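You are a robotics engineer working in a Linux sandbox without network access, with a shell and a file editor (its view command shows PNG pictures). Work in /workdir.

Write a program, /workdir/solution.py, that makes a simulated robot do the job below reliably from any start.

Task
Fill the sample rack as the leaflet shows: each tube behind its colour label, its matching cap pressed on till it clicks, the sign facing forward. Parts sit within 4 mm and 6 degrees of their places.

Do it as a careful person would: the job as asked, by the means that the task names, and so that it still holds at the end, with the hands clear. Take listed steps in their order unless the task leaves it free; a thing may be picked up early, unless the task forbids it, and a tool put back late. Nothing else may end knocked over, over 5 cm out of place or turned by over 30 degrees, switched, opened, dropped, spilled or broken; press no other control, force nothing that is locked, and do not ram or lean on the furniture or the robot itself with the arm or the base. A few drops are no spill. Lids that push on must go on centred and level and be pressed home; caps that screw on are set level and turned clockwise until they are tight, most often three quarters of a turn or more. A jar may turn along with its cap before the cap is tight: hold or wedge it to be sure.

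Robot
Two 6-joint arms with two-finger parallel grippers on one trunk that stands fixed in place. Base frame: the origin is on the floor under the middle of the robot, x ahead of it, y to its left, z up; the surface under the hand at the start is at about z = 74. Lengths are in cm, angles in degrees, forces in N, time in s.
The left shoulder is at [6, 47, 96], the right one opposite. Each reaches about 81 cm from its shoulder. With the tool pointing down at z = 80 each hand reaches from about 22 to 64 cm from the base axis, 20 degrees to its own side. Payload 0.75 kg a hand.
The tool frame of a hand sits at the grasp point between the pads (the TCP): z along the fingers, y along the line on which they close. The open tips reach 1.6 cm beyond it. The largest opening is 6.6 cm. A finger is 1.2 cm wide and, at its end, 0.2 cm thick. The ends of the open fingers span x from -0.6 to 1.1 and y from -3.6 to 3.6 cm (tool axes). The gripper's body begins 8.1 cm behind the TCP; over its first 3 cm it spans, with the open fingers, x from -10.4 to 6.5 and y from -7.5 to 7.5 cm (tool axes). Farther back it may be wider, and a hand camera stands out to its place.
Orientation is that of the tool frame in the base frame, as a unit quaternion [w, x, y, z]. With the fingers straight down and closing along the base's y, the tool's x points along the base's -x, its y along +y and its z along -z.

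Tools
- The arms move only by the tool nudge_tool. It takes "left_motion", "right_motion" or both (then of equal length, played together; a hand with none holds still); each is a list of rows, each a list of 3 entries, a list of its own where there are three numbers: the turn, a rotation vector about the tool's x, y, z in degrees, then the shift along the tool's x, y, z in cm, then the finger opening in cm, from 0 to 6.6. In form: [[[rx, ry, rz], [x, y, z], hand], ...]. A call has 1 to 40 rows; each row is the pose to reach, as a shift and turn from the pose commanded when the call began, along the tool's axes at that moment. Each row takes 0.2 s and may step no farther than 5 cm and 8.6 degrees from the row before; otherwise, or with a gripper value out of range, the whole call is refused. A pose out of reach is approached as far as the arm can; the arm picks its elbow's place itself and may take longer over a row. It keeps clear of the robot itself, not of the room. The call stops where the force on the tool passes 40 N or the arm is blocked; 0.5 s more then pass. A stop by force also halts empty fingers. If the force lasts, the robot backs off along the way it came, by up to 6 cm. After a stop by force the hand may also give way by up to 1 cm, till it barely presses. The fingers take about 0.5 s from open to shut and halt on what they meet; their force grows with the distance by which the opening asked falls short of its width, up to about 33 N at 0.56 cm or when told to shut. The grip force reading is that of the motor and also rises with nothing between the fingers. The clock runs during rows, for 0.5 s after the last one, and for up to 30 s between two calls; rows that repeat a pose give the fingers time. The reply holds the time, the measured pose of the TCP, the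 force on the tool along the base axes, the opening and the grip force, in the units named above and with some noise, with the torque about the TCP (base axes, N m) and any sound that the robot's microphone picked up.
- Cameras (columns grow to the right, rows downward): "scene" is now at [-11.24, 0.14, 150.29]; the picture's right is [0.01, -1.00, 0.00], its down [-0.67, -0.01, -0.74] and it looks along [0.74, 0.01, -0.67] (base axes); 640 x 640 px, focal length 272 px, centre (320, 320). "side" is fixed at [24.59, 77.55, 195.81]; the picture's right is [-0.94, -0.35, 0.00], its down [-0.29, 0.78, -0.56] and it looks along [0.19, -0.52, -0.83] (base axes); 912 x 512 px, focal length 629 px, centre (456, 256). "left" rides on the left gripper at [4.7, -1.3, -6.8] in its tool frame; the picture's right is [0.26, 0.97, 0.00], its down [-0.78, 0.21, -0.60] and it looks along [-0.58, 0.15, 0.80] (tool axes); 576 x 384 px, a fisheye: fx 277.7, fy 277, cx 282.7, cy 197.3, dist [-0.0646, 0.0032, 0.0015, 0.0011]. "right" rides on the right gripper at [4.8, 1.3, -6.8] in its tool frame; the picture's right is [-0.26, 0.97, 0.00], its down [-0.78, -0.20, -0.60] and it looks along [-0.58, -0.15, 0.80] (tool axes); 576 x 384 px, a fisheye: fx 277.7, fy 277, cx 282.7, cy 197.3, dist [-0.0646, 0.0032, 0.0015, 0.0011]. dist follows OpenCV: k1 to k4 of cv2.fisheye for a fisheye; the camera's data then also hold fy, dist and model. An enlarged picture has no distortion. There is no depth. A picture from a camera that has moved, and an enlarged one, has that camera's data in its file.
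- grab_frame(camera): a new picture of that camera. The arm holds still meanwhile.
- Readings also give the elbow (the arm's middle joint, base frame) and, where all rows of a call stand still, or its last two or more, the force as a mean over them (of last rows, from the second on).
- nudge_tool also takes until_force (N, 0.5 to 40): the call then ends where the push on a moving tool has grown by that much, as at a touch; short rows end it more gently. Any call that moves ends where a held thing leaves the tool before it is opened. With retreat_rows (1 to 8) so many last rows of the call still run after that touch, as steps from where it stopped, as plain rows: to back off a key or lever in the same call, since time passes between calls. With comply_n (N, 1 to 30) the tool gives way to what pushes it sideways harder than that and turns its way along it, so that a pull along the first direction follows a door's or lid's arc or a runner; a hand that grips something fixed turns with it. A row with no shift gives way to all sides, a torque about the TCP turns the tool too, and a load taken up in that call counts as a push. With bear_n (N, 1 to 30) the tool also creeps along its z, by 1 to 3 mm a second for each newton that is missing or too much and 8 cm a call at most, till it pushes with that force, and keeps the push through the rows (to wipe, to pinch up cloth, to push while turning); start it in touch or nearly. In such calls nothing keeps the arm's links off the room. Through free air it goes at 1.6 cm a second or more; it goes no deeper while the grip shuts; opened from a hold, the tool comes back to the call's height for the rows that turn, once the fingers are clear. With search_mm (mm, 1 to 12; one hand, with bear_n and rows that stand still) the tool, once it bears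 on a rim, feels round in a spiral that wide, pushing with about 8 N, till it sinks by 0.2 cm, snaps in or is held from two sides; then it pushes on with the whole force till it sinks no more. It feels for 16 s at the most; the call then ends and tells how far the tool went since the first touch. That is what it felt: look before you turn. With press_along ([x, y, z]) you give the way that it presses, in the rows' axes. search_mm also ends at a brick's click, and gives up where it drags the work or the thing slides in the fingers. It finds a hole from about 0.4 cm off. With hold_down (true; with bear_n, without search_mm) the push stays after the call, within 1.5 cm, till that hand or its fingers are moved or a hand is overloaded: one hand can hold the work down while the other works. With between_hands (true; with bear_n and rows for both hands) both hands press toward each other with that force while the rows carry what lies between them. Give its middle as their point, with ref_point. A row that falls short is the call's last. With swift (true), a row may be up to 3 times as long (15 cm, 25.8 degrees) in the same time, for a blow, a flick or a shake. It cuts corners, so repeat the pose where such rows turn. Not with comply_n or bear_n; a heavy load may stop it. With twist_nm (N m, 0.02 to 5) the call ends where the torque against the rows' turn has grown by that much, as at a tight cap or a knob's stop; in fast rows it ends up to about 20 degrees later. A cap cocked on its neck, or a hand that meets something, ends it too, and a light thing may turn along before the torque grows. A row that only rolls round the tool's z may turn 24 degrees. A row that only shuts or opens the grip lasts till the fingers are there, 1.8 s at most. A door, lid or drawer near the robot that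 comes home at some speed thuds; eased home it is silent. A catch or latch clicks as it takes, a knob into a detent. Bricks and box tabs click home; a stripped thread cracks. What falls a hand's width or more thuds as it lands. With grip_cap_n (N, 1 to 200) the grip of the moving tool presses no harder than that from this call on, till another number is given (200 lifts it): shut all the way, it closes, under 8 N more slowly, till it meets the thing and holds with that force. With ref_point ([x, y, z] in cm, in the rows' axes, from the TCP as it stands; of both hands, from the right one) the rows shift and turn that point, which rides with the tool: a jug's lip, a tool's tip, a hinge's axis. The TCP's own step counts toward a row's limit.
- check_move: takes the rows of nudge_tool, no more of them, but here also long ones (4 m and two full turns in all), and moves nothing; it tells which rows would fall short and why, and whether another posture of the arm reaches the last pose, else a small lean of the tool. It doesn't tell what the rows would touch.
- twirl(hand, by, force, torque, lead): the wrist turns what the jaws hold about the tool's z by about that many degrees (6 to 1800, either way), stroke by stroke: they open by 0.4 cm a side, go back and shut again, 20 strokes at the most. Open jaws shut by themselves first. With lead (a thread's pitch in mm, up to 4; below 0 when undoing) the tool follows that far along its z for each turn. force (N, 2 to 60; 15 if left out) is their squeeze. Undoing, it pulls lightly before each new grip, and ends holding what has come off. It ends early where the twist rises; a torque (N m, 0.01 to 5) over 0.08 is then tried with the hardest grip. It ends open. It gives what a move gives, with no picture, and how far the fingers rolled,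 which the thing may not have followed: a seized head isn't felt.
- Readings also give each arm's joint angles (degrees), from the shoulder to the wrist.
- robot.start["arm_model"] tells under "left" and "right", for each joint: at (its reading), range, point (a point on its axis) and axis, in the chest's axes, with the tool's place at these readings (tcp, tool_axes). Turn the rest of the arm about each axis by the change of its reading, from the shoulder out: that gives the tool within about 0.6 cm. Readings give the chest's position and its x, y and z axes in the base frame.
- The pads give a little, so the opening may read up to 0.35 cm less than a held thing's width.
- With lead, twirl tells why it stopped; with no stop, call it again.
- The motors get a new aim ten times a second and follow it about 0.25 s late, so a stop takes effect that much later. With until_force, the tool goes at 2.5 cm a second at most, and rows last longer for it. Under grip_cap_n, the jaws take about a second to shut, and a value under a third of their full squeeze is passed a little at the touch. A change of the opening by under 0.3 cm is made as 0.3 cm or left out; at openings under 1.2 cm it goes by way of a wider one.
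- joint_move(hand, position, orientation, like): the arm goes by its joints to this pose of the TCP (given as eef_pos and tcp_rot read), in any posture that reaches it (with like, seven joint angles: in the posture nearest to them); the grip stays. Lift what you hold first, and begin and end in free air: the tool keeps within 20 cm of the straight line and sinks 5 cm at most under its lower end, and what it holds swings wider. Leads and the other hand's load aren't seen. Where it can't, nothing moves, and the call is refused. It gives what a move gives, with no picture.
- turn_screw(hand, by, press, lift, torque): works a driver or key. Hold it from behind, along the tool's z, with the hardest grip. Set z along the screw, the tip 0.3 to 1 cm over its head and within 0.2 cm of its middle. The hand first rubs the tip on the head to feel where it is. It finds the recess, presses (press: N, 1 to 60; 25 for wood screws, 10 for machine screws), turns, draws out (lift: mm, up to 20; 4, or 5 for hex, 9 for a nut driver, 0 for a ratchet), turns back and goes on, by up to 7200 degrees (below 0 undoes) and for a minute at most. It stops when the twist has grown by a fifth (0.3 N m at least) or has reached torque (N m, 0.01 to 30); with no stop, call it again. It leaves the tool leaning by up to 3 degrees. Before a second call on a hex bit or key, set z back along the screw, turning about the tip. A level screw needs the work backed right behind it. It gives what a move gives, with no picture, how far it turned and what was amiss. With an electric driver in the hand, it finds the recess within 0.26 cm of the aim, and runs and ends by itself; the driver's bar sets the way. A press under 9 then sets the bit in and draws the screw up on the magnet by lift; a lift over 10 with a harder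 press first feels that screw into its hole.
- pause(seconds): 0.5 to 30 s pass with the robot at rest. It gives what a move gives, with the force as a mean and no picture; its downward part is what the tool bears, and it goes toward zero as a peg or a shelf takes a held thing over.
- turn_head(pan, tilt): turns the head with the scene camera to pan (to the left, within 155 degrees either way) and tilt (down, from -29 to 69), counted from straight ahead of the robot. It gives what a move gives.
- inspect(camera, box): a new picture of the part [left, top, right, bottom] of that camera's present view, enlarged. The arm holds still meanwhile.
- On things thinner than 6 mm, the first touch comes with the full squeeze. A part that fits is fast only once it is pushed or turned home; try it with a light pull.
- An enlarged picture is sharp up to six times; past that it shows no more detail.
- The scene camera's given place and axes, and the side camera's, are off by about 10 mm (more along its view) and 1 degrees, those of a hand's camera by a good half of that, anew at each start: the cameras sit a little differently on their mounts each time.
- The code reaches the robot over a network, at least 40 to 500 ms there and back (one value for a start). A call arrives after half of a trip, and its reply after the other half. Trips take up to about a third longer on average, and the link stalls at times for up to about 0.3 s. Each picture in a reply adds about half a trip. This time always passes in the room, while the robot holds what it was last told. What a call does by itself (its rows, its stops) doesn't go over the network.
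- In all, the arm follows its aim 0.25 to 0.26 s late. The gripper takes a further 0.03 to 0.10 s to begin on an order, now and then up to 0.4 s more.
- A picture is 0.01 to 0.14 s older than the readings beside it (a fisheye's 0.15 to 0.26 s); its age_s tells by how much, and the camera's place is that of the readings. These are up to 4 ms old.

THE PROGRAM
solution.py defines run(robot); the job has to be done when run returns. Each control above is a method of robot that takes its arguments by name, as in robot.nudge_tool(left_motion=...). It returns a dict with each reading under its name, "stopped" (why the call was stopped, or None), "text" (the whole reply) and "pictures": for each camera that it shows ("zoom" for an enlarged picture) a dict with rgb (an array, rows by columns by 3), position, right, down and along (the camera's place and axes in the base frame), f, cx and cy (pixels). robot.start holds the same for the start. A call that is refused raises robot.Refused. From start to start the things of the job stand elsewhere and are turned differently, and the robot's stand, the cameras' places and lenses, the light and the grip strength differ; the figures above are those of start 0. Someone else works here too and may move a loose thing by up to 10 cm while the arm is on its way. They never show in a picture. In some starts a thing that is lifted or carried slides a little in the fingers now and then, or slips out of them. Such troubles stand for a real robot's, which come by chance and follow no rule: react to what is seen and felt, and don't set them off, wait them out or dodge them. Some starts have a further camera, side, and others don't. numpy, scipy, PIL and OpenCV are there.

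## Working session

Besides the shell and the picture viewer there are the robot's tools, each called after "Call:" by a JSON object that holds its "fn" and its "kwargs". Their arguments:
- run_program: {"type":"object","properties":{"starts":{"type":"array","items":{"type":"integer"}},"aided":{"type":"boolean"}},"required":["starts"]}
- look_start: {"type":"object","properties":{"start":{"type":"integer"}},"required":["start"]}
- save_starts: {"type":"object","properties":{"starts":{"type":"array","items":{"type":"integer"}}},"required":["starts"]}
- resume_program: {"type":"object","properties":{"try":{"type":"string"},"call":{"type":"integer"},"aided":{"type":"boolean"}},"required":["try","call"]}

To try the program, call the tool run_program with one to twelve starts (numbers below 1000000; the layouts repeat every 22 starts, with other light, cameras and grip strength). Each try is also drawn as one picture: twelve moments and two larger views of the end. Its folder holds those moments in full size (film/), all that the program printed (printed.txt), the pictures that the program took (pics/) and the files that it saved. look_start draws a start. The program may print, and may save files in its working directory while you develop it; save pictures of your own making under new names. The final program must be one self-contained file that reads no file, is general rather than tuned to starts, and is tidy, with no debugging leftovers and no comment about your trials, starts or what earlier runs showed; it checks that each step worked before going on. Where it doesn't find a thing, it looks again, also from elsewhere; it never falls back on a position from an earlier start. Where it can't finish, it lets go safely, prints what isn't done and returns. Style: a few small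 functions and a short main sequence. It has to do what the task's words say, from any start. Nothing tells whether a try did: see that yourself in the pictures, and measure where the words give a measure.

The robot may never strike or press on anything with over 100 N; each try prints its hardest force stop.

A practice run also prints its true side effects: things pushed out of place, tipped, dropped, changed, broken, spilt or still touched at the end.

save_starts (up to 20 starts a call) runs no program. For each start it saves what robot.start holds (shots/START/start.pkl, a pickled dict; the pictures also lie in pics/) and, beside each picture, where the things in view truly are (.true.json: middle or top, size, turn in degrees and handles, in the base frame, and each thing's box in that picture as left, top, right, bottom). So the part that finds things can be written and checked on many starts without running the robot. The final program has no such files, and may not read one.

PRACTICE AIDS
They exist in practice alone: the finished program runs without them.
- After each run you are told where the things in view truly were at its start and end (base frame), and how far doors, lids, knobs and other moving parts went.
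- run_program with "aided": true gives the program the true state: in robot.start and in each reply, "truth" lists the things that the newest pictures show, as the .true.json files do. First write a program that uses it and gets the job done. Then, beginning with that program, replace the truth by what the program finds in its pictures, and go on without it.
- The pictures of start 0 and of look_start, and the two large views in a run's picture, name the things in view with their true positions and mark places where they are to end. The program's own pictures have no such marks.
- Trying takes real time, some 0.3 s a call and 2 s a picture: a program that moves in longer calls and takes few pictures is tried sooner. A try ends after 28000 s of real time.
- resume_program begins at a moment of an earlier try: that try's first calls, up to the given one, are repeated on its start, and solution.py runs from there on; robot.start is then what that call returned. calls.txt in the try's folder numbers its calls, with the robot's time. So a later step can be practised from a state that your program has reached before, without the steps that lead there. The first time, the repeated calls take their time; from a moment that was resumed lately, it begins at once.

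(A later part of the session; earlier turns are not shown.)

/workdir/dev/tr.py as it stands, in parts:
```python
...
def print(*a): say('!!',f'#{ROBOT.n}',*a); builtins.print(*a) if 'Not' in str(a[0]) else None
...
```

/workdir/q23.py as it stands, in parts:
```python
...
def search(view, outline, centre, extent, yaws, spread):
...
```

```bash
cd /workdir; for s in 111 114 118; do echo "== $s"; n=$(grep -m1 -n 'does not go home\|has slid\|not in the fingers\|rack is not' runs/053_start$s/out.txt | cut -d: -f1); last=$(head -$n runs/053_start$s/out.txt | grep -n '== add_part' | tail -1 | cut -d: -f1); sed -n "$last,$((n+1))p" runs/053_start$s/out.txt | grep -v ' rack \[.*lean\|locate' | cut -c1-125 | head -20; done; python caps3.py 053
```

```text
== 111
#540 == add_part pink cap play [0.37 -0.08 -0.15 0.20] [0.21 -0.21 -0.22 0.52]
#543 survey 3 rack [37.80 -0.71] -90.2 true [37.40 -0.20] -89
#555 hold l pink cap tilt 22 w 2.98 fit [0.14 0.03 0.13] sup 0.45 gain 1.1 true-mine [1.60 0.52 -0.05] tilt 0 vs 0
#559 hold l pink cap tilt 22 w 3.0 fit [0.32 0.06 0.29] sup 0.29 gain 0.2 true-mine [-0.14 0.04 0.04] tilt 1 vs 0
#561 hold l pink cap tilt 22 w 3.0 fit [0.12 0.06 0.31] sup 0.32 gain 0.6 true-mine [-0.08 0.03 0.08] tilt 0 vs 0
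#568 hover [0.13 -0.97 2.18] lean 20 true [0.54 -0.88 2.21] tilt 20 [-0.9, 0.0, -4.0]  
#569 in [0.25 -0.00 0.64] lean 1 true [0.66 0.01 0.75] tilt 14 [6.6, -5.3, 16.6]  
#573 hold l pink cap tilt 22 w 2.98 fit [0.13 0.01 -0.02] sup 0.37 gain -0.0 true-mine [-0.14 0.03 0.15] tilt 15 vs 0
#575 hold l pink cap tilt 22 w 2.98 fit [0.02 0.02 -0.06] sup 0.38 gain -0.0 true-mine [-0.11 0.03 0.14] tilt 15 vs 0
#582 hover [0.10 -1.05 2.06] lean 20 true [0.26 -0.95 2.21] tilt 24 [-6.2, 10.8, -0.4]  
#583 in [0.16 0.12 0.45] lean 1 true [0.31 0.21 0.65] tilt 16 [6.3, -4.6, 17.5]  
#584 press [0.08 -0.18 0.33] lean 0 true [0.19 -0.19 0.55] tilt 16 [3.2, -1.5, 20.0]  
#585 press [-0.05 -0.11 0.33] lean 0 true [0.10 -0.15 0.55] tilt 16 [0.6, -1.3, 25.2]  
#586 press [-0.09 -0.10 0.31] lean 0 true [0.01 -0.09 0.55] tilt 16 [-2.7, 2.8, 28.9]  
#587 press [-0.24 -0.03 0.25] lean 1 true [-0.09 -0.04 0.55] tilt 15 [-9.0, 10.2, 31.2]  
#591 press [-0.05 -0.10 0.31] lean 0 true [0.37 -0.07 0.55] tilt 17 [0.8, -2.6, 7.9]  
#592 press [0.04 -0.13 0.32] lean 0 true [0.47 -0.12 0.55] tilt 17 [2.1, -4.6, 13.5]  
#593 press [-0.02 -0.07 0.34] lean 0 true [0.43 0.02 0.55] tilt 17 [-3.2, 1.6, 16.7]  
#594 press [-0.11 0.04 0.31] lean 0 true [0.34 0.07 0.55] tilt 17 [-4.3, 3.5, 20.1]  
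#595 press [-0.07 0.07 0.36] lean 0 true [0.33 0.07 0.55] tilt 17 [-10.8, 11.2, 24.4]  
== 114
#567 == add_part green cap play [0.27 0.59 -0.54 0.16] [0.22 -0.16 -0.04 0.14]
#570 survey 3 rack [36.48 -1.40] -89.7 true [36.90 -1.60] -90
#577 hold r green cap tilt 23 w 3.02 fit [0.62 0.08 -0.15] sup 0.97 gain -0.0 true-mine [0.47 0.50 0.19] tilt 0 vs 1
#580 hold r green cap tilt 22 w 3.02 fit [0.43 0.14 -0.17] sup 0.97 gain 0.0 true-mine [0.33 -0.46 0.03] tilt 1 vs 1
#582 hold r green cap tilt 22 w 3.02 fit [0.26 0.13 -0.16] sup 0.97 gain -0.0 true-mine [0.27 -0.37 -0.05] tilt 1 vs 0
#585 hover [0.01 -0.67 2.11] lean 20 true [0.02 -0.84 2.11] tilt 19 [-10.9, -13.8, -1.3]  
#586 in [-0.12 0.03 0.99] lean 1 true [-0.08 -0.08 1.15] tilt 1 [7.8, 15.3, 9.2]  
#590 hold r green cap tilt 22 w 3.0 fit [0.38 0.13 -0.17] sup 0.97 gain -0.0 true-mine [0.30 -0.40 0.03] tilt 1 vs 1
#592 hold r green cap tilt 22 w 3.0 fit [0.26 0.14 -0.16] sup 0.97 gain 0.0 true-mine [0.25 -0.42 0.06] tilt 1 vs 0
#594 hover [0.01 0.54 2.33] lean 20 true [-0.38 0.40 2.31] tilt 19 [1.8, 2.5, 3.5]  
#595 in [0.08 0.02 0.54] lean 0 true [-0.16 -0.00 0.65] tilt 17 [-3.8, -7.4, 11.0]  
#596 press [0.02 0.26 0.37] lean 0 true [-0.21 0.22 0.55] tilt 18 [-6.5, -10.7, 14.7]  
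#597 press [-0.03 0.19 0.40] lean 0 true [-0.29 0.15 0.55] tilt 18 [-4.9, -5.0, 20.0]  
#598 press [-0.11 0.23 0.37] lean 0 true [-0.43 0.16 0.55] tilt 19 [-2.6, -0.6, 27.4]  
#599 press [-0.47 -0.03 -1.45] lean 2 true [-0.70 -0.04 0.55] tilt 20 [-2.9, -1.4, 26.3]  
#600 press [-0.51 0.16 -2.65] lean 2 true [-0.53 0.10 0.55] tilt 19 [3.0, 10.3, 30.1]  
#604 press [-0.40 0.18 -2.68] lean 1 true [-0.17 0.14 0.65] tilt 17 [0.4, 0.6, 4.8]  
#605 press [-0.07 0.17 -2.69] lean 0 true [0.27 0.10 0.65] tilt 13 [-2.2, -0.8, 14.9]  
#606 press [-0.01 0.21 -2.73] lean 0 true [0.48 0.01 0.65] tilt 12 [-10.4, -13.9, 16.8]  
#607 press [0.06 0.16 -2.69] lean 0 true [0.48 0.01 0.65] tilt 11 [-6.5, -7.5, 23.1]  
== 118
#721 == add_part blue cap play [0.21 -0.03 -0.19 0.39] [0.20 0.29 -0.17 0.33]
#724 survey 3 rack [35.45 -1.50] -88.9 true [35.40 -1.60] -89
#731 hold r blue cap tilt 14 w 3.08 fit [0.37 0.00 -0.18] sup 0.90 gain -0.0 true-mine [0.04 0.25 0.21] tilt 0 vs 0
#734 hold r blue cap tilt 14 w 3.08 fit [0.18 -0.00 -0.18] sup 0.97 gain -0.0 true-mine [-0.04 0.00 0.07] tilt 1 vs 1
#736 hold r blue cap tilt 14 w 3.08 fit [0.22 -0.01 -0.18] sup 0.94 gain -0.0 true-mine [-0.07 -0.04 0.07] tilt 0 vs 1
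#743 hover [-0.13 -0.32 2.31] lean 20 true [-0.29 -0.31 2.31] tilt 20 [3.1, 5.2, -3.2]  
#744 in [-0.10 0.18 0.62] lean 0 true [-0.28 0.17 0.65] tilt 16 [6.2, 13.8, 5.5]  
#745 press [-0.06 -0.06 0.63] lean 0 true [-0.16 -0.02 0.55] tilt 16 [5.9, 12.3, 8.9]  
#746 press [-0.20 -0.09 0.61] lean 0 true [-0.30 -0.06 0.55] tilt 17 [6.4, 11.9, 14.2]  
#747 press [-0.22 -0.11 0.62] lean 0 true [-0.38 -0.01 0.55] tilt 17 [0.3, -1.5, 17.0]  
#748 press [-0.32 -0.13 0.43] lean 1 true [-0.44 -0.10 0.55] tilt 18 [-4.2, -7.1, 20.0]  
#749 press [-0.44 -0.05 -0.25] lean 1 true [-0.54 -0.05 0.55] tilt 18 [0.1, -0.3, 23.9]  
#750 press [-0.43 -0.11 -1.55] lean 1 true [-0.46 -0.10 0.55] tilt 18 [-2.2, -2.5, 19.2]  
#751 press [-0.33 -0.06 -2.07] lean 1 true [-0.40 -0.01 0.55] tilt 18 [3.3, 8.1, 22.3]  
#752 press [-0.29 -0.07 -2.25] lean 1 true [-0.39 -0.01 0.55] tilt 18 [-0.9, -0.5, 25.9]  
#753 press [-0.21 -0.04 -2.48] lean 0 true [-0.30 -0.06 0.55] tilt 17 [0.0, -1.8, 27.6]  
#757 press [-0.33 0.09 -2.54] lean 0 true [-0.34 0.08 0.55] tilt 17 [-3.3, -5.0, 2.0]  
#758 press [-0.28 0.09 -2.57] lean 0 true [-0.25 0.03 0.55] tilt 17 [-6.8, -12.3, 8.9]  
#759 press [-0.16 0.04 -2.59] lean 0 true [-0.16 -0.02 0.55] tilt 17 [-4.8, -6.1, 17.4]  
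#760 press [-0.06 0.05 -2.57] lean 0 true [-0.16 -0.02 0.55] tilt 16 [-4.5, -3.7, 24.3]  
cap black r n 8 entered 8 snapped 8 presses 3.9 x -0.14±0.07 tilts {20: 8}
cap blue r n 8 entered 8 snapped 7 presses 4.8 x -0.08±0.06 tilts {12: 6, 0: 1, 20: 1}
cap green r n 11 entered 10 snapped 9 presses 4.1 x -0.09±0.07 tilts {20: 10, 28: 1}
cap orange l n 8 entered 8 snapped 8 presses 1.4 x -0.08±0.06 tilts {20: 8}
cap pink l n 10 entered 9 snapped 8 presses 3.2 x -0.07±0.16 tilts {12: 6, 20: 3, 4: 1}
cap purple r n 8 entered 8 snapped 8 presses 1.5 x 0.02±0.09 tilts {12: 5, 20: 1, 4: 2}
cap red l n 8 entered 8 snapped 8 presses 2.9 x -0.02±0.06 tilts {4: 4, 0: 1, 12: 3}
cap yellow l n 7 entered 7 snapped 7 presses 1.6 x -0.14±0.08 tilts {20: 7}
tube black l n 8 entered 8 x -0.11±0.10 tilts 
tube blue l n 8 entered 8 x -0.09±0.12 tilts 
tube green l n 10 entered 10 x -0.30±0.13 tilts 
tube orange l n 10 entered 10 x -0.31±0.13 tilts 
tube pink r n 10 entered 10 x -0.34±0.17 tilts 
tube purple r n 12 entered 11 x -0.21±0.26 tilts 
tube red r n 12 entered 8 x -0.23±0.22 tilts 
tube yellow r n 8 entered 8 x -0.21±0.07 tilts 
```

```bash
cd /workdir && cp -r src src_053bad && rm -r src && cp -r src_052 src && cat >> caps3.py <<'E'
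def tv(l):
    m=re.search(r'true \[([^\]]*)\]',l); return [float(x) for x in m.group(1).split()] if m else None
for kind in ('cap','tube'):
    R=[r for r in rows if r['kind']==kind and 'inp' in r and tv(r['hover'])]
    for r in R: r['x']=tv(r['hover'])[0]; r['ok']=r['snap'] if kind=='cap' else r['press']>0
    x=np.array([r['x'] for r in R]); ok=np.array([r['ok'] for r in R]); print(kind,'true x at hover %.2f±%.2f'%(x.mean(),x.std()))
    for a,b in zip([-9,-.3,-.2,-.1,0,.1,.2,.3],[-.3,-.2,-.1,0,.1,.2,.3,9]): m=(x>=a)&(x<b); print(f'  [{a},{b}) {ok[m].sum()}/{m.sum()}',end='')
    print(); print('  failed:',[(r['run'][1:3]+r['run'][9:],r['col'][:3],r['x'],r['inp'][0],r['inp'][2]) for r in R if not r['ok']])
z=np.array([r['inp'][2] for r in rows if r['kind']=='cap' and r['snap'] and 'inp' in r]); print('z in, snapped',np.percentile(z,[0,5,50,90,95,99,100]))
E
python caps3.py 048 050 051 052 | tail -7; python caps3.py 053 | tail -7
```

```text
cap true x at hover -0.09±0.15
  [-9,-0.3) 10/12  [-0.3,-0.2) 31/32  [-0.2,-0.1) 57/58  [-0.1,0) 64/66  [0,0.1) 34/35  [0.1,0.2) 13/14  [0.2,0.3) 1/1  [0.3,9) 2/5
  failed: [('5082', 'pin', -0.04, 0.39, 1.1), ('5082', 'pin', 0.38, 0.41, 0.84), ('5082', 'pin', -0.33, 0.55, 1.09), ('5082', 'pin', 0.19, 0.61, 0.86), ('5188', 'bla', -0.21, 0.41, 0.8), ('5188', 'bla', 0.35, 0.6, 0.8), ('5188', 'bla', -0.43, 0.65, 1.03), ('52109', 'gre', -0.06, 0.54, 1.25), ('52109', 'gre', 0.45, 0.48, 1.18), ('52109', 'gre', -0.2, 0.33, 1.13), ('52109', 'gre', 0.08, 0.43, 1.24)]
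tube true x at hover -0.11±0.18
  [-9,-0.3) 38/39  [-0.3,-0.2) 55/55  [-0.2,-0.1) 60/61  [-0.1,0) 75/76  [0,0.1) 34/36  [0.1,0.2) 17/17  [0.2,0.3) 5/6  [0.3,9) 6/7
  failed: [('5188', 'ora', -0.37, 0.72, 2.47), ('5192', 'pin', 0.29, 0.82, 2.73), ('5192', 'pin', 0.52, 0.66, 2.62), ('52101', 'ora', -0.19, 0.63, 2.33), ('52105', 'ora', 0.08, 0.87, 2.85), ('52106', 'red', -0.02, 0.74, 2.68), ('52109', 'yel', 0.03, 1.22, 2.81)]
z in, snapped [-0.19   -0.0685  0.09    0.257   0.3085  0.3836  0.51  ]
cap true x at hover -0.01±0.16
  [-9,-0.3) 1/2  [-0.3,-0.2) 1/2  [-0.2,-0.1) 7/7  [-0.1,0) 16/16  [0,0.1) 16/17  [0.1,0.2) 5/5  [0.2,0.3) 0/1  [0.3,9) 1/2
  failed: [('53111', 'pin', 0.54, 0.25, 0.64), ('53111', 'pin', 0.26, 0.16, 0.45), ('53114', 'gre', 0.02, -0.12, 0.99), ('53114', 'gre', -0.38, 0.08, 0.54), ('53118', 'blu', -0.29, -0.1, 0.62)]
tube true x at hover -0.09±0.16
  [-9,-0.3) 3/6  [-0.3,-0.2) 10/10  [-0.2,-0.1) 16/17  [-0.1,0) 19/19  [0,0.1) 17/18  [0.1,0.2) 8/8  [0.2,0.3) 0/0  [0.3,9) 0/0
  failed: [('53107', 'red', -0.12, 0.14, 2.42), ('53107', 'red', -0.72, -0.05, 2.44), ('53107', 'red', 0.01, -0.02, 2.27), ('53107', 'red', -0.52, 0.07, 2.39), ('53116', 'pur', -0.52, 0.57, 2.42)]
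z in, snapped [-0.15   -0.104   0.1     0.34    0.407   0.4776  0.49  ]
```

```bash
cd /workdir && ls && wc -l src/* && cat src/i_parts.py
```

```text
__pycache__
a1.py
a2.py
a3.py
a4.py
a5.py
a6.py
a7.py
all_truth.txt
b1.py
b2.py
b3.py
b4.py
b5.py
b6.py
blk.pkl
cal.pkl
cal2.pkl
caps.py
caps2.py
caps3.py
col.pkl
dev
e1.py
e2.py
e3.py
e4.py
final.sh
final_last.py
fing.pkl
geo.py
geo2.py
ins.py
insr.py
kk.py
m1.py
m10.py
m11.py
m2.py
m3.py
m4.py
m5.py
m6.py
m7.py
m8.py
m9.py
mk.sh
mont.py
obs.pkl
obs2.pkl
p0.py
p1.py
p2.py
p3.py
p4.py
p5.py
p6.py
p7.py
p8.py
picks.pkl
pics
q1.py
q10.py
q11.py
q12.py
q13.py
q14.py
q15.py
q16.py
q17.py
q18.py
q19.py
q2.py
q20.py
q21.py
q22.py
q23.py
q24.py
q25.py
q26.py
q27.py
q28.py
q29.py
q3.py
q30.py
q31.py
q32.py
q33.py
q34.py
q35.py
q36.py
q37.py
q38.py
q4.py
q5.py
q6.py
q7.py
q8.py
q9.py
r1.py
r2.py
r3.py
r4.py
r5.py
r6.py
r7.py
rep.sh
res.py
runs
s1.py
s2.py
s3.py
s4.py
s5.py
s6.py
s7.py
s8.py
shots
slides.py
solution.py
src
src_021
src_022
src_029
src_030
src_036
src_038
src_039
src_050
src_051
src_052
src_053bad
start0
sups.py
surveys.pkl
v
   71 src/a_geometry.py
  170 src/b_arm.py
  127 src/c_things.py
  153 src/d_view.py
  122 src/e_cameras.py
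   54 src/f_find.py
  188 src/g_bench.py
   60 src/h_plan.py
  203 src/i_parts.py
  142 src/j_rack.py
  160 src/k_sign.py
   94 src/z_main.py
 1544 total


# ---------------------------------------------------------------- tubes and caps

# The lean, and steps of: its share, the way sideways, the height over the rim, the push beyond that.
HOOKS = {
    "tube": (12, [(1, 0.45, 0.9, 0), (1, 0.45, 0, 0.4), (1, -0.5, 0, 0.5), (0, -0.5, -0.2, 0.5), (0, 0, -0.8, 0.5)]),
    "cap": (20, [(1, -0.55, 1.1, 0), (1, -0.55, 0.1, 0.1), (1, 1.2, 0, 0.2), (0, 1, -0.2, 0.5), (0, 0, -0.8, 0.5)])}


def check_unmoved(bench, view):
    """Raises a mishap if a close view shows that a part or the rack has been moved."""
    for part in bench.loose(bench.tubes + bench.caps):
        middles = apply(part.pose, lattice([(-1.5, -1.5, part.height / 2), (1.5, 1.5, part.height / 2)], 0.5))
        shown = evidence(view, part, probes(view, part, middles, Z), []).max()
        trace('shown', part, shown)
        if not part.doubts and shown < -0.5:
            raise part.doubt("has been moved")
    if not bench.rack.doubts and len(view.trace(bench.rack_edges, bench.rack.pose, 18)[0]) > 40:
        bench.rack_from(view, 0.35)


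def locate(bench, view, part, within):
    """Sets a part's place on the table from a close view; it should lie within some way of its last place."""
    def outline(eye):
        return part.outline(eye, {BLACK: GREY} if part.kind == "tube" else {})

    check_unmoved(bench, view)
    guess = align(view, outline, part.pose, np.eye(4), [0, 0, 0, span(2.5, 0.25), span(2.5, 0.25), 0], 3)[1]
    pose, support, _ = fit([view], outline, guess, [0, 0, 0, 1, 1, 0], reaches=(6, 4, 3, 2, 2), grain=2)
    trace('locate', part, pose, support)
    if support < 0.35 or not part.doubts and norm((pose - part.pose)[:3, 3]) > within:
        raise part.doubt("is not where it was")
    part.pose = pose


def measure_hold(hand):
    """Measures anew how a part sits in the fingers, where it may have slid; gives the view."""
    check_grip(hand, hand.load)
    part, view = hand.load, hand.look()
    pinch, first = shift(GRIPS[part.kind][0] * Z), hand.pose @ hand.first_hold
    turns = span(8, 1) if part.kind == "tube" else 0
    unmoved = align(view, part.outline, first, pinch, [0, span(1, 1), 0, 0, 0, span(0.1, 0.1)], 3)[0]
    score, guess = align(view, part.outline, first, pinch, [0, turns, 0, 0, 0, span(1.3, 0.1) - 0.9], 3)
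    pose, support, _ = fit([view], part.outline, guess, [0, 2.5, 0, 0.15, 0, 0.3], pinch, (5, 4, 3, 2, 2, 2), 2)
    moved = support > 0.4 and (part.kind == "cap" or score > unmoved + 4.5)
    hand.hold = inverse(hand.pose) @ pose if moved else hand.first_hold
    trace('hold', hand, pose, support, score - unmoved)
    return view


def check_grip(hand, part):
    if abs(hand.width - 2 * part.radius + 0.15) > 0.3:
        raise Mishap(f"the {part.name} is not in the fingers")


def pick(bench, hand, part, grasp, hold):
    aside = shift(-part.pose[:3, 3]) @ grasp
    hand.opening = OPEN
    bench.go_above(hand, grasp)
    locate(bench, hand.look(), part, 2.2)
    hand.move(shift(part.pose[:3, 3] + 3.5 * Z) @ aside, 1.5)
    locate(bench, hand.look(), part, 0.6)
    hand.move(shift(part.pose[:3, 3]) @ aside, 0.5)
    hand.settle(shift(part.pose[:3, 3]) @ aside)
    hand.grip(0)
    check_grip(hand, part)
    hand.load, hand.hold, hand.first_hold = part, hold, hold
    part.doubts, bench.rack.doubts = [], []
    measure_hold(hand)
    bench.rise(hand)


def release(bench, hand):
    hand.relax()
    hand.load.pose = shift((hand.pose @ hand.hold)[:3, 3])
    hand.grip(RELEASE)
    hand.load = None
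    bench.rise(hand)


def carry(bench, hand, places, things):
    """Brings the held part high above the first of some places that the hand can get at; gives its pose there."""
    for place in places:
        cost, pose = best_turn(hand, place, hand.first_hold, RELEASE, things)
        if cost < np.inf:
            bench.go_above(hand, pose)
            return pose @ hand.first_hold
    raise Mishap(f"there is no room to set the {hand.load.name} down")


def set_down(bench, hand):
    part = hand.load
    place = carry(bench, hand, free_places(bench, hand, part), bench.things())
    measure_hold(hand)
    pose = place @ inverse(hand.hold)
    hand.move(shift(3 * Z) @ pose)
    hand.move(shift(0.6 * Z) @ pose, 1)
    hand.settle(shift(0.6 * Z) @ pose, hand.hold[:3, 3], within=0.25)
    hand.move(shift(-0.4 * hand.softness() * Z) @ pose, 0.25, free=False)
    release(bench, hand)
    part.pose[2, 3] = TABLE


def take(bench, part, places=None, depth=0):
    """Picks a part up so that it can be set at one of two places, one for each hand; first makes room for that."""
    things = bench.things(part, bench.tubes[part.layer] if bench.tubes[part.layer].done else None)
    choice = choose_grasp(bench, part, places or [free_places(bench, hand, part)[0] for hand in bench.hands], things)
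    if choice:
        bench.park(*[hand for hand in bench.hands if hand is not choice[0]])
        pick(bench, choice[0], part, *choice[1:])
        return choice[0]
    others = bench.loose([other for other in bench.tubes + bench.caps if other is not part])
    if depth > 3 or not (places or others):
        raise part.doubt("is out of reach")
    bulk = apply(part.pose, part.hull(2))
    blocker = part if places else min(others, key=lambda other: other.distance(bulk).min() - other.height)
    set_down(bench, take(bench, blocker, None, depth + 1))
    return take(bench, part, places, depth + 1)


def thread_in(hand, keys, point):
    """Leads a point of the held thing, slowly and in touch, through some poses."""
    tool = shift(-point) @ inverse(hand.hold)
    hand.move(shift(1.5 * Z) @ keys[0] @ tool)
    hand.move(keys[0] @ tool, 1)
    hand.settle(keys[0] @ tool, apply(hand.hold, point))
    trace('hover', hand, keys[-1])
    path = []
    for start, end in zip(keys, keys[1:]):
        change = untwist(inverse(start) @ end)
        count = int(max(norm(change[:3]) / 2, norm(change[3:]) / 0.25)) + 1
        path += [hand.solve(between(start, end, (i + 1) / count) @ tool) for i in range(count)]
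    hand.follow(path, free=False)
    trace('in', hand, keys[-1])


def sunk(hand, rim):
    return rim[2, 3] - (hand.pose @ hand.hold)[2, 3]


def tilt_in(hand, rim, things, firm):
    """Hooks the held tube's edge into, or the cap's over, a rim and rights it; tells whether it has entered."""
    def keys(lean):
        return [rim @ frame(turn(X, share * lean), [0, np.sign(lean) * y, z - firm * push])
                for share, y, z, push in steps]

    def cost(lean):
        poses = [key @ inverse(hand.hold) for key in keys(lean)[:3]]
        return min(strain(hand, poses, hand.width, things), 2 * TIGHT) - abs(lean) - 0.01 * hand.margin(poses[0])

    most, steps = HOOKS[hand.load.kind]
    thread_in(hand, keys(min(most * np.array([1, -1, 0.8, -0.8, 0.6, -0.6]), key=cost)), 0 * Z)
    return hand.snapped or sunk(hand, rim) > 0.45


def slide_home(hand, rim):
    """Lowers the held tube to the bottom of its hole."""
    depth = SEAT_DEPTHS["tube"]
    hand.move(shift(-(depth + 0.4 * hand.softness()) * Z) @ rim @ inverse(hand.hold), 0.25, free=False)
    trace('press', hand, rim)
    return sunk(hand, rim) > depth - 0.8


def press_home(hand, rim):
    """Presses the held cap straight down, harder and harder, till it snaps; one that sticks is let settle."""
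    x, y = (rim + hand.pose @ hand.hold)[:2, 3] / 2
    for _ in range(2):
        for _ in range(9):
            if hand.snapped or hand.reply["stopped"] or hand.reply[hand.side + "_ft_force"][2] > 30:
                break
            hand.push(frame(rim[:3, :3], [x, y, (hand.pose @ hand.hold)[2, 3]]) @ inverse(hand.hold), force=5)
            trace('press', hand, shift(-1.1 * Z) @ rim)
        if hand.snapped:
            break
        hand.relax()
        hand.grip(3.7)
        hand.grip(0)
    return hand.snapped


def check_seated(bench, part):
    if not any(bench.in_place(part, view) for view in itertools.islice(bench.overviews(), 3)):
        raise Mishap(f"the {part.name} is not to be seen in its place")


def place_part(bench, part):
    """Sets a tube into its hole or presses a cap onto its tube."""
    place, depth = shift(apply(bench.rack.pose, part.seat)), SEAT_DEPTHS[part.kind]
    hand = take(bench, part, [place] * 2)
    things, hand.snapped = bench.things(bench.tubes[part.layer]), False
    finish = slide_home if part.kind == "tube" else press_home
    for aside, firm in ((-0.05, 1), (0.3, 1.2), (-0.35, 1.2), (0.1, 1.4)):
        pose = carry(bench, hand, [place], things)
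        bench.rack_from(measure_hold(hand))
        hand.move(shift(7 * Z) @ pose @ inverse(hand.hold))
        rim = frame(pose[:3, :3], apply(bench.rack_from(measure_hold(hand)), part.seat)) @ shift([aside, 0, depth])
        if norm((hand.hold - hand.first_hold)[:3, 3]) > 1.6:
            raise Mishap(f"the {part.name} has slid in the fingers")
        if tilt_in(hand, rim, things, firm * hand.softness()) and finish(hand, rim):
            release(bench, hand)
            return check_seated(bench, part)
    raise Mishap(f"the {part.name} does not go home")
```

```bash
cd /workdir && cat src/b_arm.py && cat src/z_main.py && diff -r src src_052 && echo same
```

```text
# ---------------------------------------------------------------- arms

UPPER_ARM, FOREARM, HAND, ELBOW_BEND, LONGEST = 30.58, 30.0, 19.97, 11.22, 60.0
JOINT_LOW = np.array([-170, -98, 20, -165, 5, -168])
JOINT_HIGH = np.array([170, 68.5, 165, 165, 120, 168])
JOINT_PLAY = np.array([[-0.1, -0.6, -0.7, -0.1, -0.3, -0.1], [0.1, 0.55, -0.1, 0.1, 0.1, 0.1]])
SHOULDER_LOAD = np.outer([-0.044, -0.016], [0, 1, 0, 0, 0, 0])
JOINT_STIFFNESS = np.radians([200, 200, 200, 120, 120, 120])  # N m per degree


class Mishap(Exception):
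    """A step went wrong."""


class Arm:
    """One arm. Poses are true ones: the joint readings plus the calibrated offsets."""

    def __init__(self, robot, side):
        self.robot, self.side = robot, side
        self.sign = 1 if side == "left" else -1
        self.shoulder = np.array([6, 47.0 * self.sign, 96])
        self.offset = np.zeros(6)
        self.play, self.snapped, self.adrift = JOINT_PLAY.copy(), False, True
        self.read(robot.start)
        self.aim, self.opening = self.joints.copy(), 6.6

    def forward(self, q):
        base = turn(Z, -self.sign * q[0])
        fore = base @ turn(Y, q[1] + q[2])
        tool = fore @ turn(Z, -self.sign * q[3]) @ turn(Y, q[4]) @ turn(Z, -self.sign * q[5])
        elbow = self.shoulder + UPPER_ARM * (base @ turn(Y, q[1] + ELBOW_BEND))[:, 2]
        return frame(tool, elbow + FOREARM * fore[:, 2] + HAND * tool[:, 2])

    def solve(self, pose):
        """Joint angles for a pose, with the elbow up and the wrist bent down."""
        wrist = pose[:3, 3] - HAND * pose[:3, 2] - self.shoulder
        span, azimuth = norm(wrist), bearing(wrist)
        cosines = [(UPPER_ARM ** 2 + span ** 2 - FOREARM ** 2) / (2 * UPPER_ARM * span),
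                   (span ** 2 - UPPER_ARM ** 2 - FOREARM ** 2) / (2 * UPPER_ARM * FOREARM)]
        lift, bend = np.degrees(np.arccos(np.clip(cosines, -1, 1)))
        upper = angle(wrist, Z) - lift
        rest = (turn(Z, azimuth) @ turn(Y, upper + bend)).T @ pose[:3, :3]
        return np.array([-self.sign * azimuth, upper - ELBOW_BEND, bend + ELBOW_BEND,
                         -self.sign * bearing(rest[:, 2]), angle(rest[:, 2], Z),
                         -self.sign * bearing(rest[2] * [-1, 1, 0])])

    def margin(self, pose):
        """Degrees between the joints at a pose and their limits; negative where out of reach."""
        q = self.solve(pose)
        return min((q - JOINT_LOW).min(), (JOINT_HIGH - q).min())

    def drawn_in(self, pose):
        """A pose shifted toward the shoulder as far as needed to be in reach."""
        wrist = pose[:3, 3] - HAND * pose[:3, 2] - self.shoulder
        excess = norm(wrist[:2]) - np.sqrt(max(LONGEST ** 2 - wrist[2] ** 2, 0))
        return shift(-max(excess, 0) * unit(wrist * (X + Y))) @ pose

    def read(self, reply):
        self.joints = np.delete(reply[self.side + "_joint angles"], 2)
        self.width = reply[self.side + "_gripper_width"]
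        self.snapped |= "snap" in reply["text"]
        self.reply = reply

    @property
    def pose(self):
        return self.forward(self.joints + self.offset)

    def slack(self, q):
        """How far the command lies from each joint as it creeps down (row 0) or up (row 1)."""
        reach = UPPER_ARM * np.sin(np.radians(q[1] + ELBOW_BEND)) + FOREARM * np.sin(np.radians(q[1] + q[2]))
        return self.play + reach * SHOULDER_LOAD

    def lead(self, path):
        """Joint commands along a path of true angles, and the way each joint turns last."""
        aims, last, way = [], self.joints, np.zeros(6)
        for q in np.array(path) - self.offset:
            way = np.where(abs(q - last) > 0.08, np.sign(q - last), way)
            ahead = np.choose(way > 0, self.slack(q))
            aims += [np.where(way == 0, self.aim, angles + ahead) for angles in ([q] if aims else [last, q])]
            last = np.where(abs(q - last) > 0.08, q, last)
        return aims, way

    def follow(self, path, free=True):
        """Follows a path of true joint angles; in free air it also learns the joints' play."""
        aims, way = self.lead(path)
        self.send(aims + aims[-1:])
        if free and self.reply["stopped"]:
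            raise Mishap(f"the {self.side} arm {self.reply['stopped']}")
        surplus = self.aim - self.joints - self.slack(self.joints)
        self.adrift |= free and abs(surplus).max() > 2
        if free and not self.adrift:
            self.play += 0.5 * np.clip(surplus, -1, 1) * [way < 0, way > 0]
            self.play = np.clip(self.play, JOINT_PLAY - 0.7, JOINT_PLAY + 0.7)
            self.play += np.maximum(self.play[0] - self.play[1], 0) * [way > 0, way < 0] * [[-1], [1]]
        return self.reply

    def rows(self, aims):
        origin = inverse(self.forward(self.aim))
        steps = [untwist(origin @ self.forward(q)) for q in aims]
        return [[step[:3].tolist(), step[3:].tolist(), float(self.opening)] for step in steps]

    def send(self, aims, **options):
        """Plays joint commands, cut into rows and calls of allowed length."""
        fine = []
        for start, end in zip([self.aim] + list(aims), aims):
            for count in itertools.count(1):
                piece = np.linspace(start, end, count + 1)
                poses = [self.forward(q) for q in piece]
                steps = np.array([untwist(inverse(a) @ b) for a, b in zip(poses, poses[1:])])
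                if norm(steps[:, :3]).max() < 7.5 and norm(steps[:, 3:]).max() < 4.5:
                    break
            fine += list(piece[1:])
        for first in range(0, len(fine), 40):
            part = fine[first:first + 40]
            self.read(self.robot.nudge_tool(**{self.side + "_motion": self.rows(part)}, **options))
            self.aim = part[-1]
            if self.reply["stopped"]:
                self.aim, self.adrift = self.joints + self.slack(self.joints).mean(0), True
                break
        return self.reply

    def line(self, goal, step=3.0):
        start = self.pose
        change = untwist(inverse(start) @ goal)
        count = int(max(norm(change[:3]) / 2, norm(change[3:])) / step) + 1
        return [self.solve(between(start, goal, (i + 1) / count)) for i in range(count)]

    def move(self, goal, step=3.0, free=True):
        return self.follow(self.line(goal, step), free)

    def travel(self, goal):
        return self.follow([self.solve(goal)])

    def anchor(self):
        """Makes the commanded pose known again by commanding the present one outright."""
        self.aim = self.joints + self.slack(self.joints).mean(0)
        pose = self.forward(self.aim)
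        x, y, z, w = Rotation.from_matrix(pose[:3, :3]).as_quat()
        self.read(self.robot.joint_move(hand=self.side, position=pose[:3, 3].tolist(),
                                        orientation=[w, x, y, z], like=np.insert(self.aim, 2, 0).tolist()))
        self.adrift = False

    def settle(self, goal, point=(0, 0, 0), within=0.12, tries=5):
        """Brings a point that rides with the tool to where it lies at the goal pose."""
        for _ in range(tries):
            miss = apply(goal, point) - apply(self.pose, point)
            if norm(miss * [1, 1, 0.4]) < within and angle(goal[:3, 2], self.pose[:3, 2]) < 0.8:
                return True
            self.move(goal)
        return False

    def softness(self):
        """How much farther than at short reach the command must lie beyond a touch to press as hard."""
        return max(norm((self.pose[:3, 3] - self.shoulder)[:2]) / 42, 1) ** 2

    def push(self, goal, force=0):
        """Against a load: adds to the command what the tool lacks of a goal, and a force straight down."""
        drops = [(self.forward(self.joints) - self.forward(self.joints + step))[2, 3] for step in np.eye(6)]
        torques = force * np.degrees(drops) / 100
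        aim = self.aim + self.solve(goal) - self.offset - self.joints + torques / JOINT_STIFFNESS
        return self.send([(self.aim + aim) / 2, aim, aim])

    def relax(self):
        return self.send([self.joints + self.slack(self.joints).mean(0)] * 2)

    def grip(self, opening, **options):
        self.opening = opening
        return self.send([self.aim] * 3, **options)


# ---------------------------------------------------------------- the job

def recover(bench):
    """Sets down a tube or cap that is still held, and lifts the hands clear."""
    for hand in bench.hands:
        hand.relax()
        if hand.load is bench.sign:
            hand.grip(0)
        if hand.width < (2 if isinstance(hand.load, Part) else 0.2):
            hand.load = None
        if isinstance(hand.load, Part):
            bench.rise(hand)
            set_down(bench, hand)
        elif hand.load is None and hand.width > 0.2:
            hand.grip(max(hand.opening, RELEASE))
        bench.rise(hand)


def insist(bench, step, *arguments):
    """Does a step, and begins it anew after a mishap; tells whether it came off."""
    for attempt in range(8):
        for hand in bench.hands:
            hand.mishaps = attempt
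        try:
            if attempt:
                recover(bench)
            trace('step', bench, step, arguments)
            step(bench, *arguments)
            return True
        except (Mishap, ValueError, bench.robot.Refused) as trouble:
            trace('trouble', trouble)
            print(trouble)
    return False


def wake_up(bench):
    for hand in bench.hands:
        hand.anchor()
    bench.park()
    for hand in bench.hands:
        hand.find_mount()
    bench.calibrate(8)


def set_up_rack(bench):
    bring_rack(bench, 3)
    bench.calibrate(6)
    bench.read_labels()


def add_part(bench, part):
    bring_rack(bench, 5)
    if not part.done:
        place_part(bench, part)


def check_all(bench):
    """Looks over the filled rack; what is not seen in its place no longer counts as done."""
    for cap in bench.caps:
        cap.pose, cap.done = None, False
    bench.survey()
    if not sign_seated(bench):
        raise Mishap("the sign does not stand in its slot")


def fill_rack(bench):
    """The leaflet's order: the back row's tubes, their caps, the front row's tubes, their caps, the sign."""
    parts = sorted(bench.tubes + bench.caps, key=lambda part: (-part.seat[1], part.seat[2], part.seat[0]))
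    return (all(part.done or insist(bench, add_part, part) for part in parts)
            and (bench.sign.done or insist(bench, place_sign)) and insist(bench, check_all))


def let_go(bench):
    recover(bench)
    for hand in bench.hands:
        if hand.load:
            stand_sign(bench, hand)
            hand.load = None
    bench.park()


def run(robot):
    bench = Bench(robot)
    things = [*bench.tubes, *bench.caps, bench.sign]
    if insist(bench, wake_up) and insist(bench, set_up_rack):
        for _ in range(3):
            if not fill_rack(bench):
                break
            if all(thing.done for thing in things):
                return print("The rack is filled.")
    insist(bench, let_go)
    print("Not done:", ", ".join(thing.name for thing in things if not thing.done) or "the last check")
same
```

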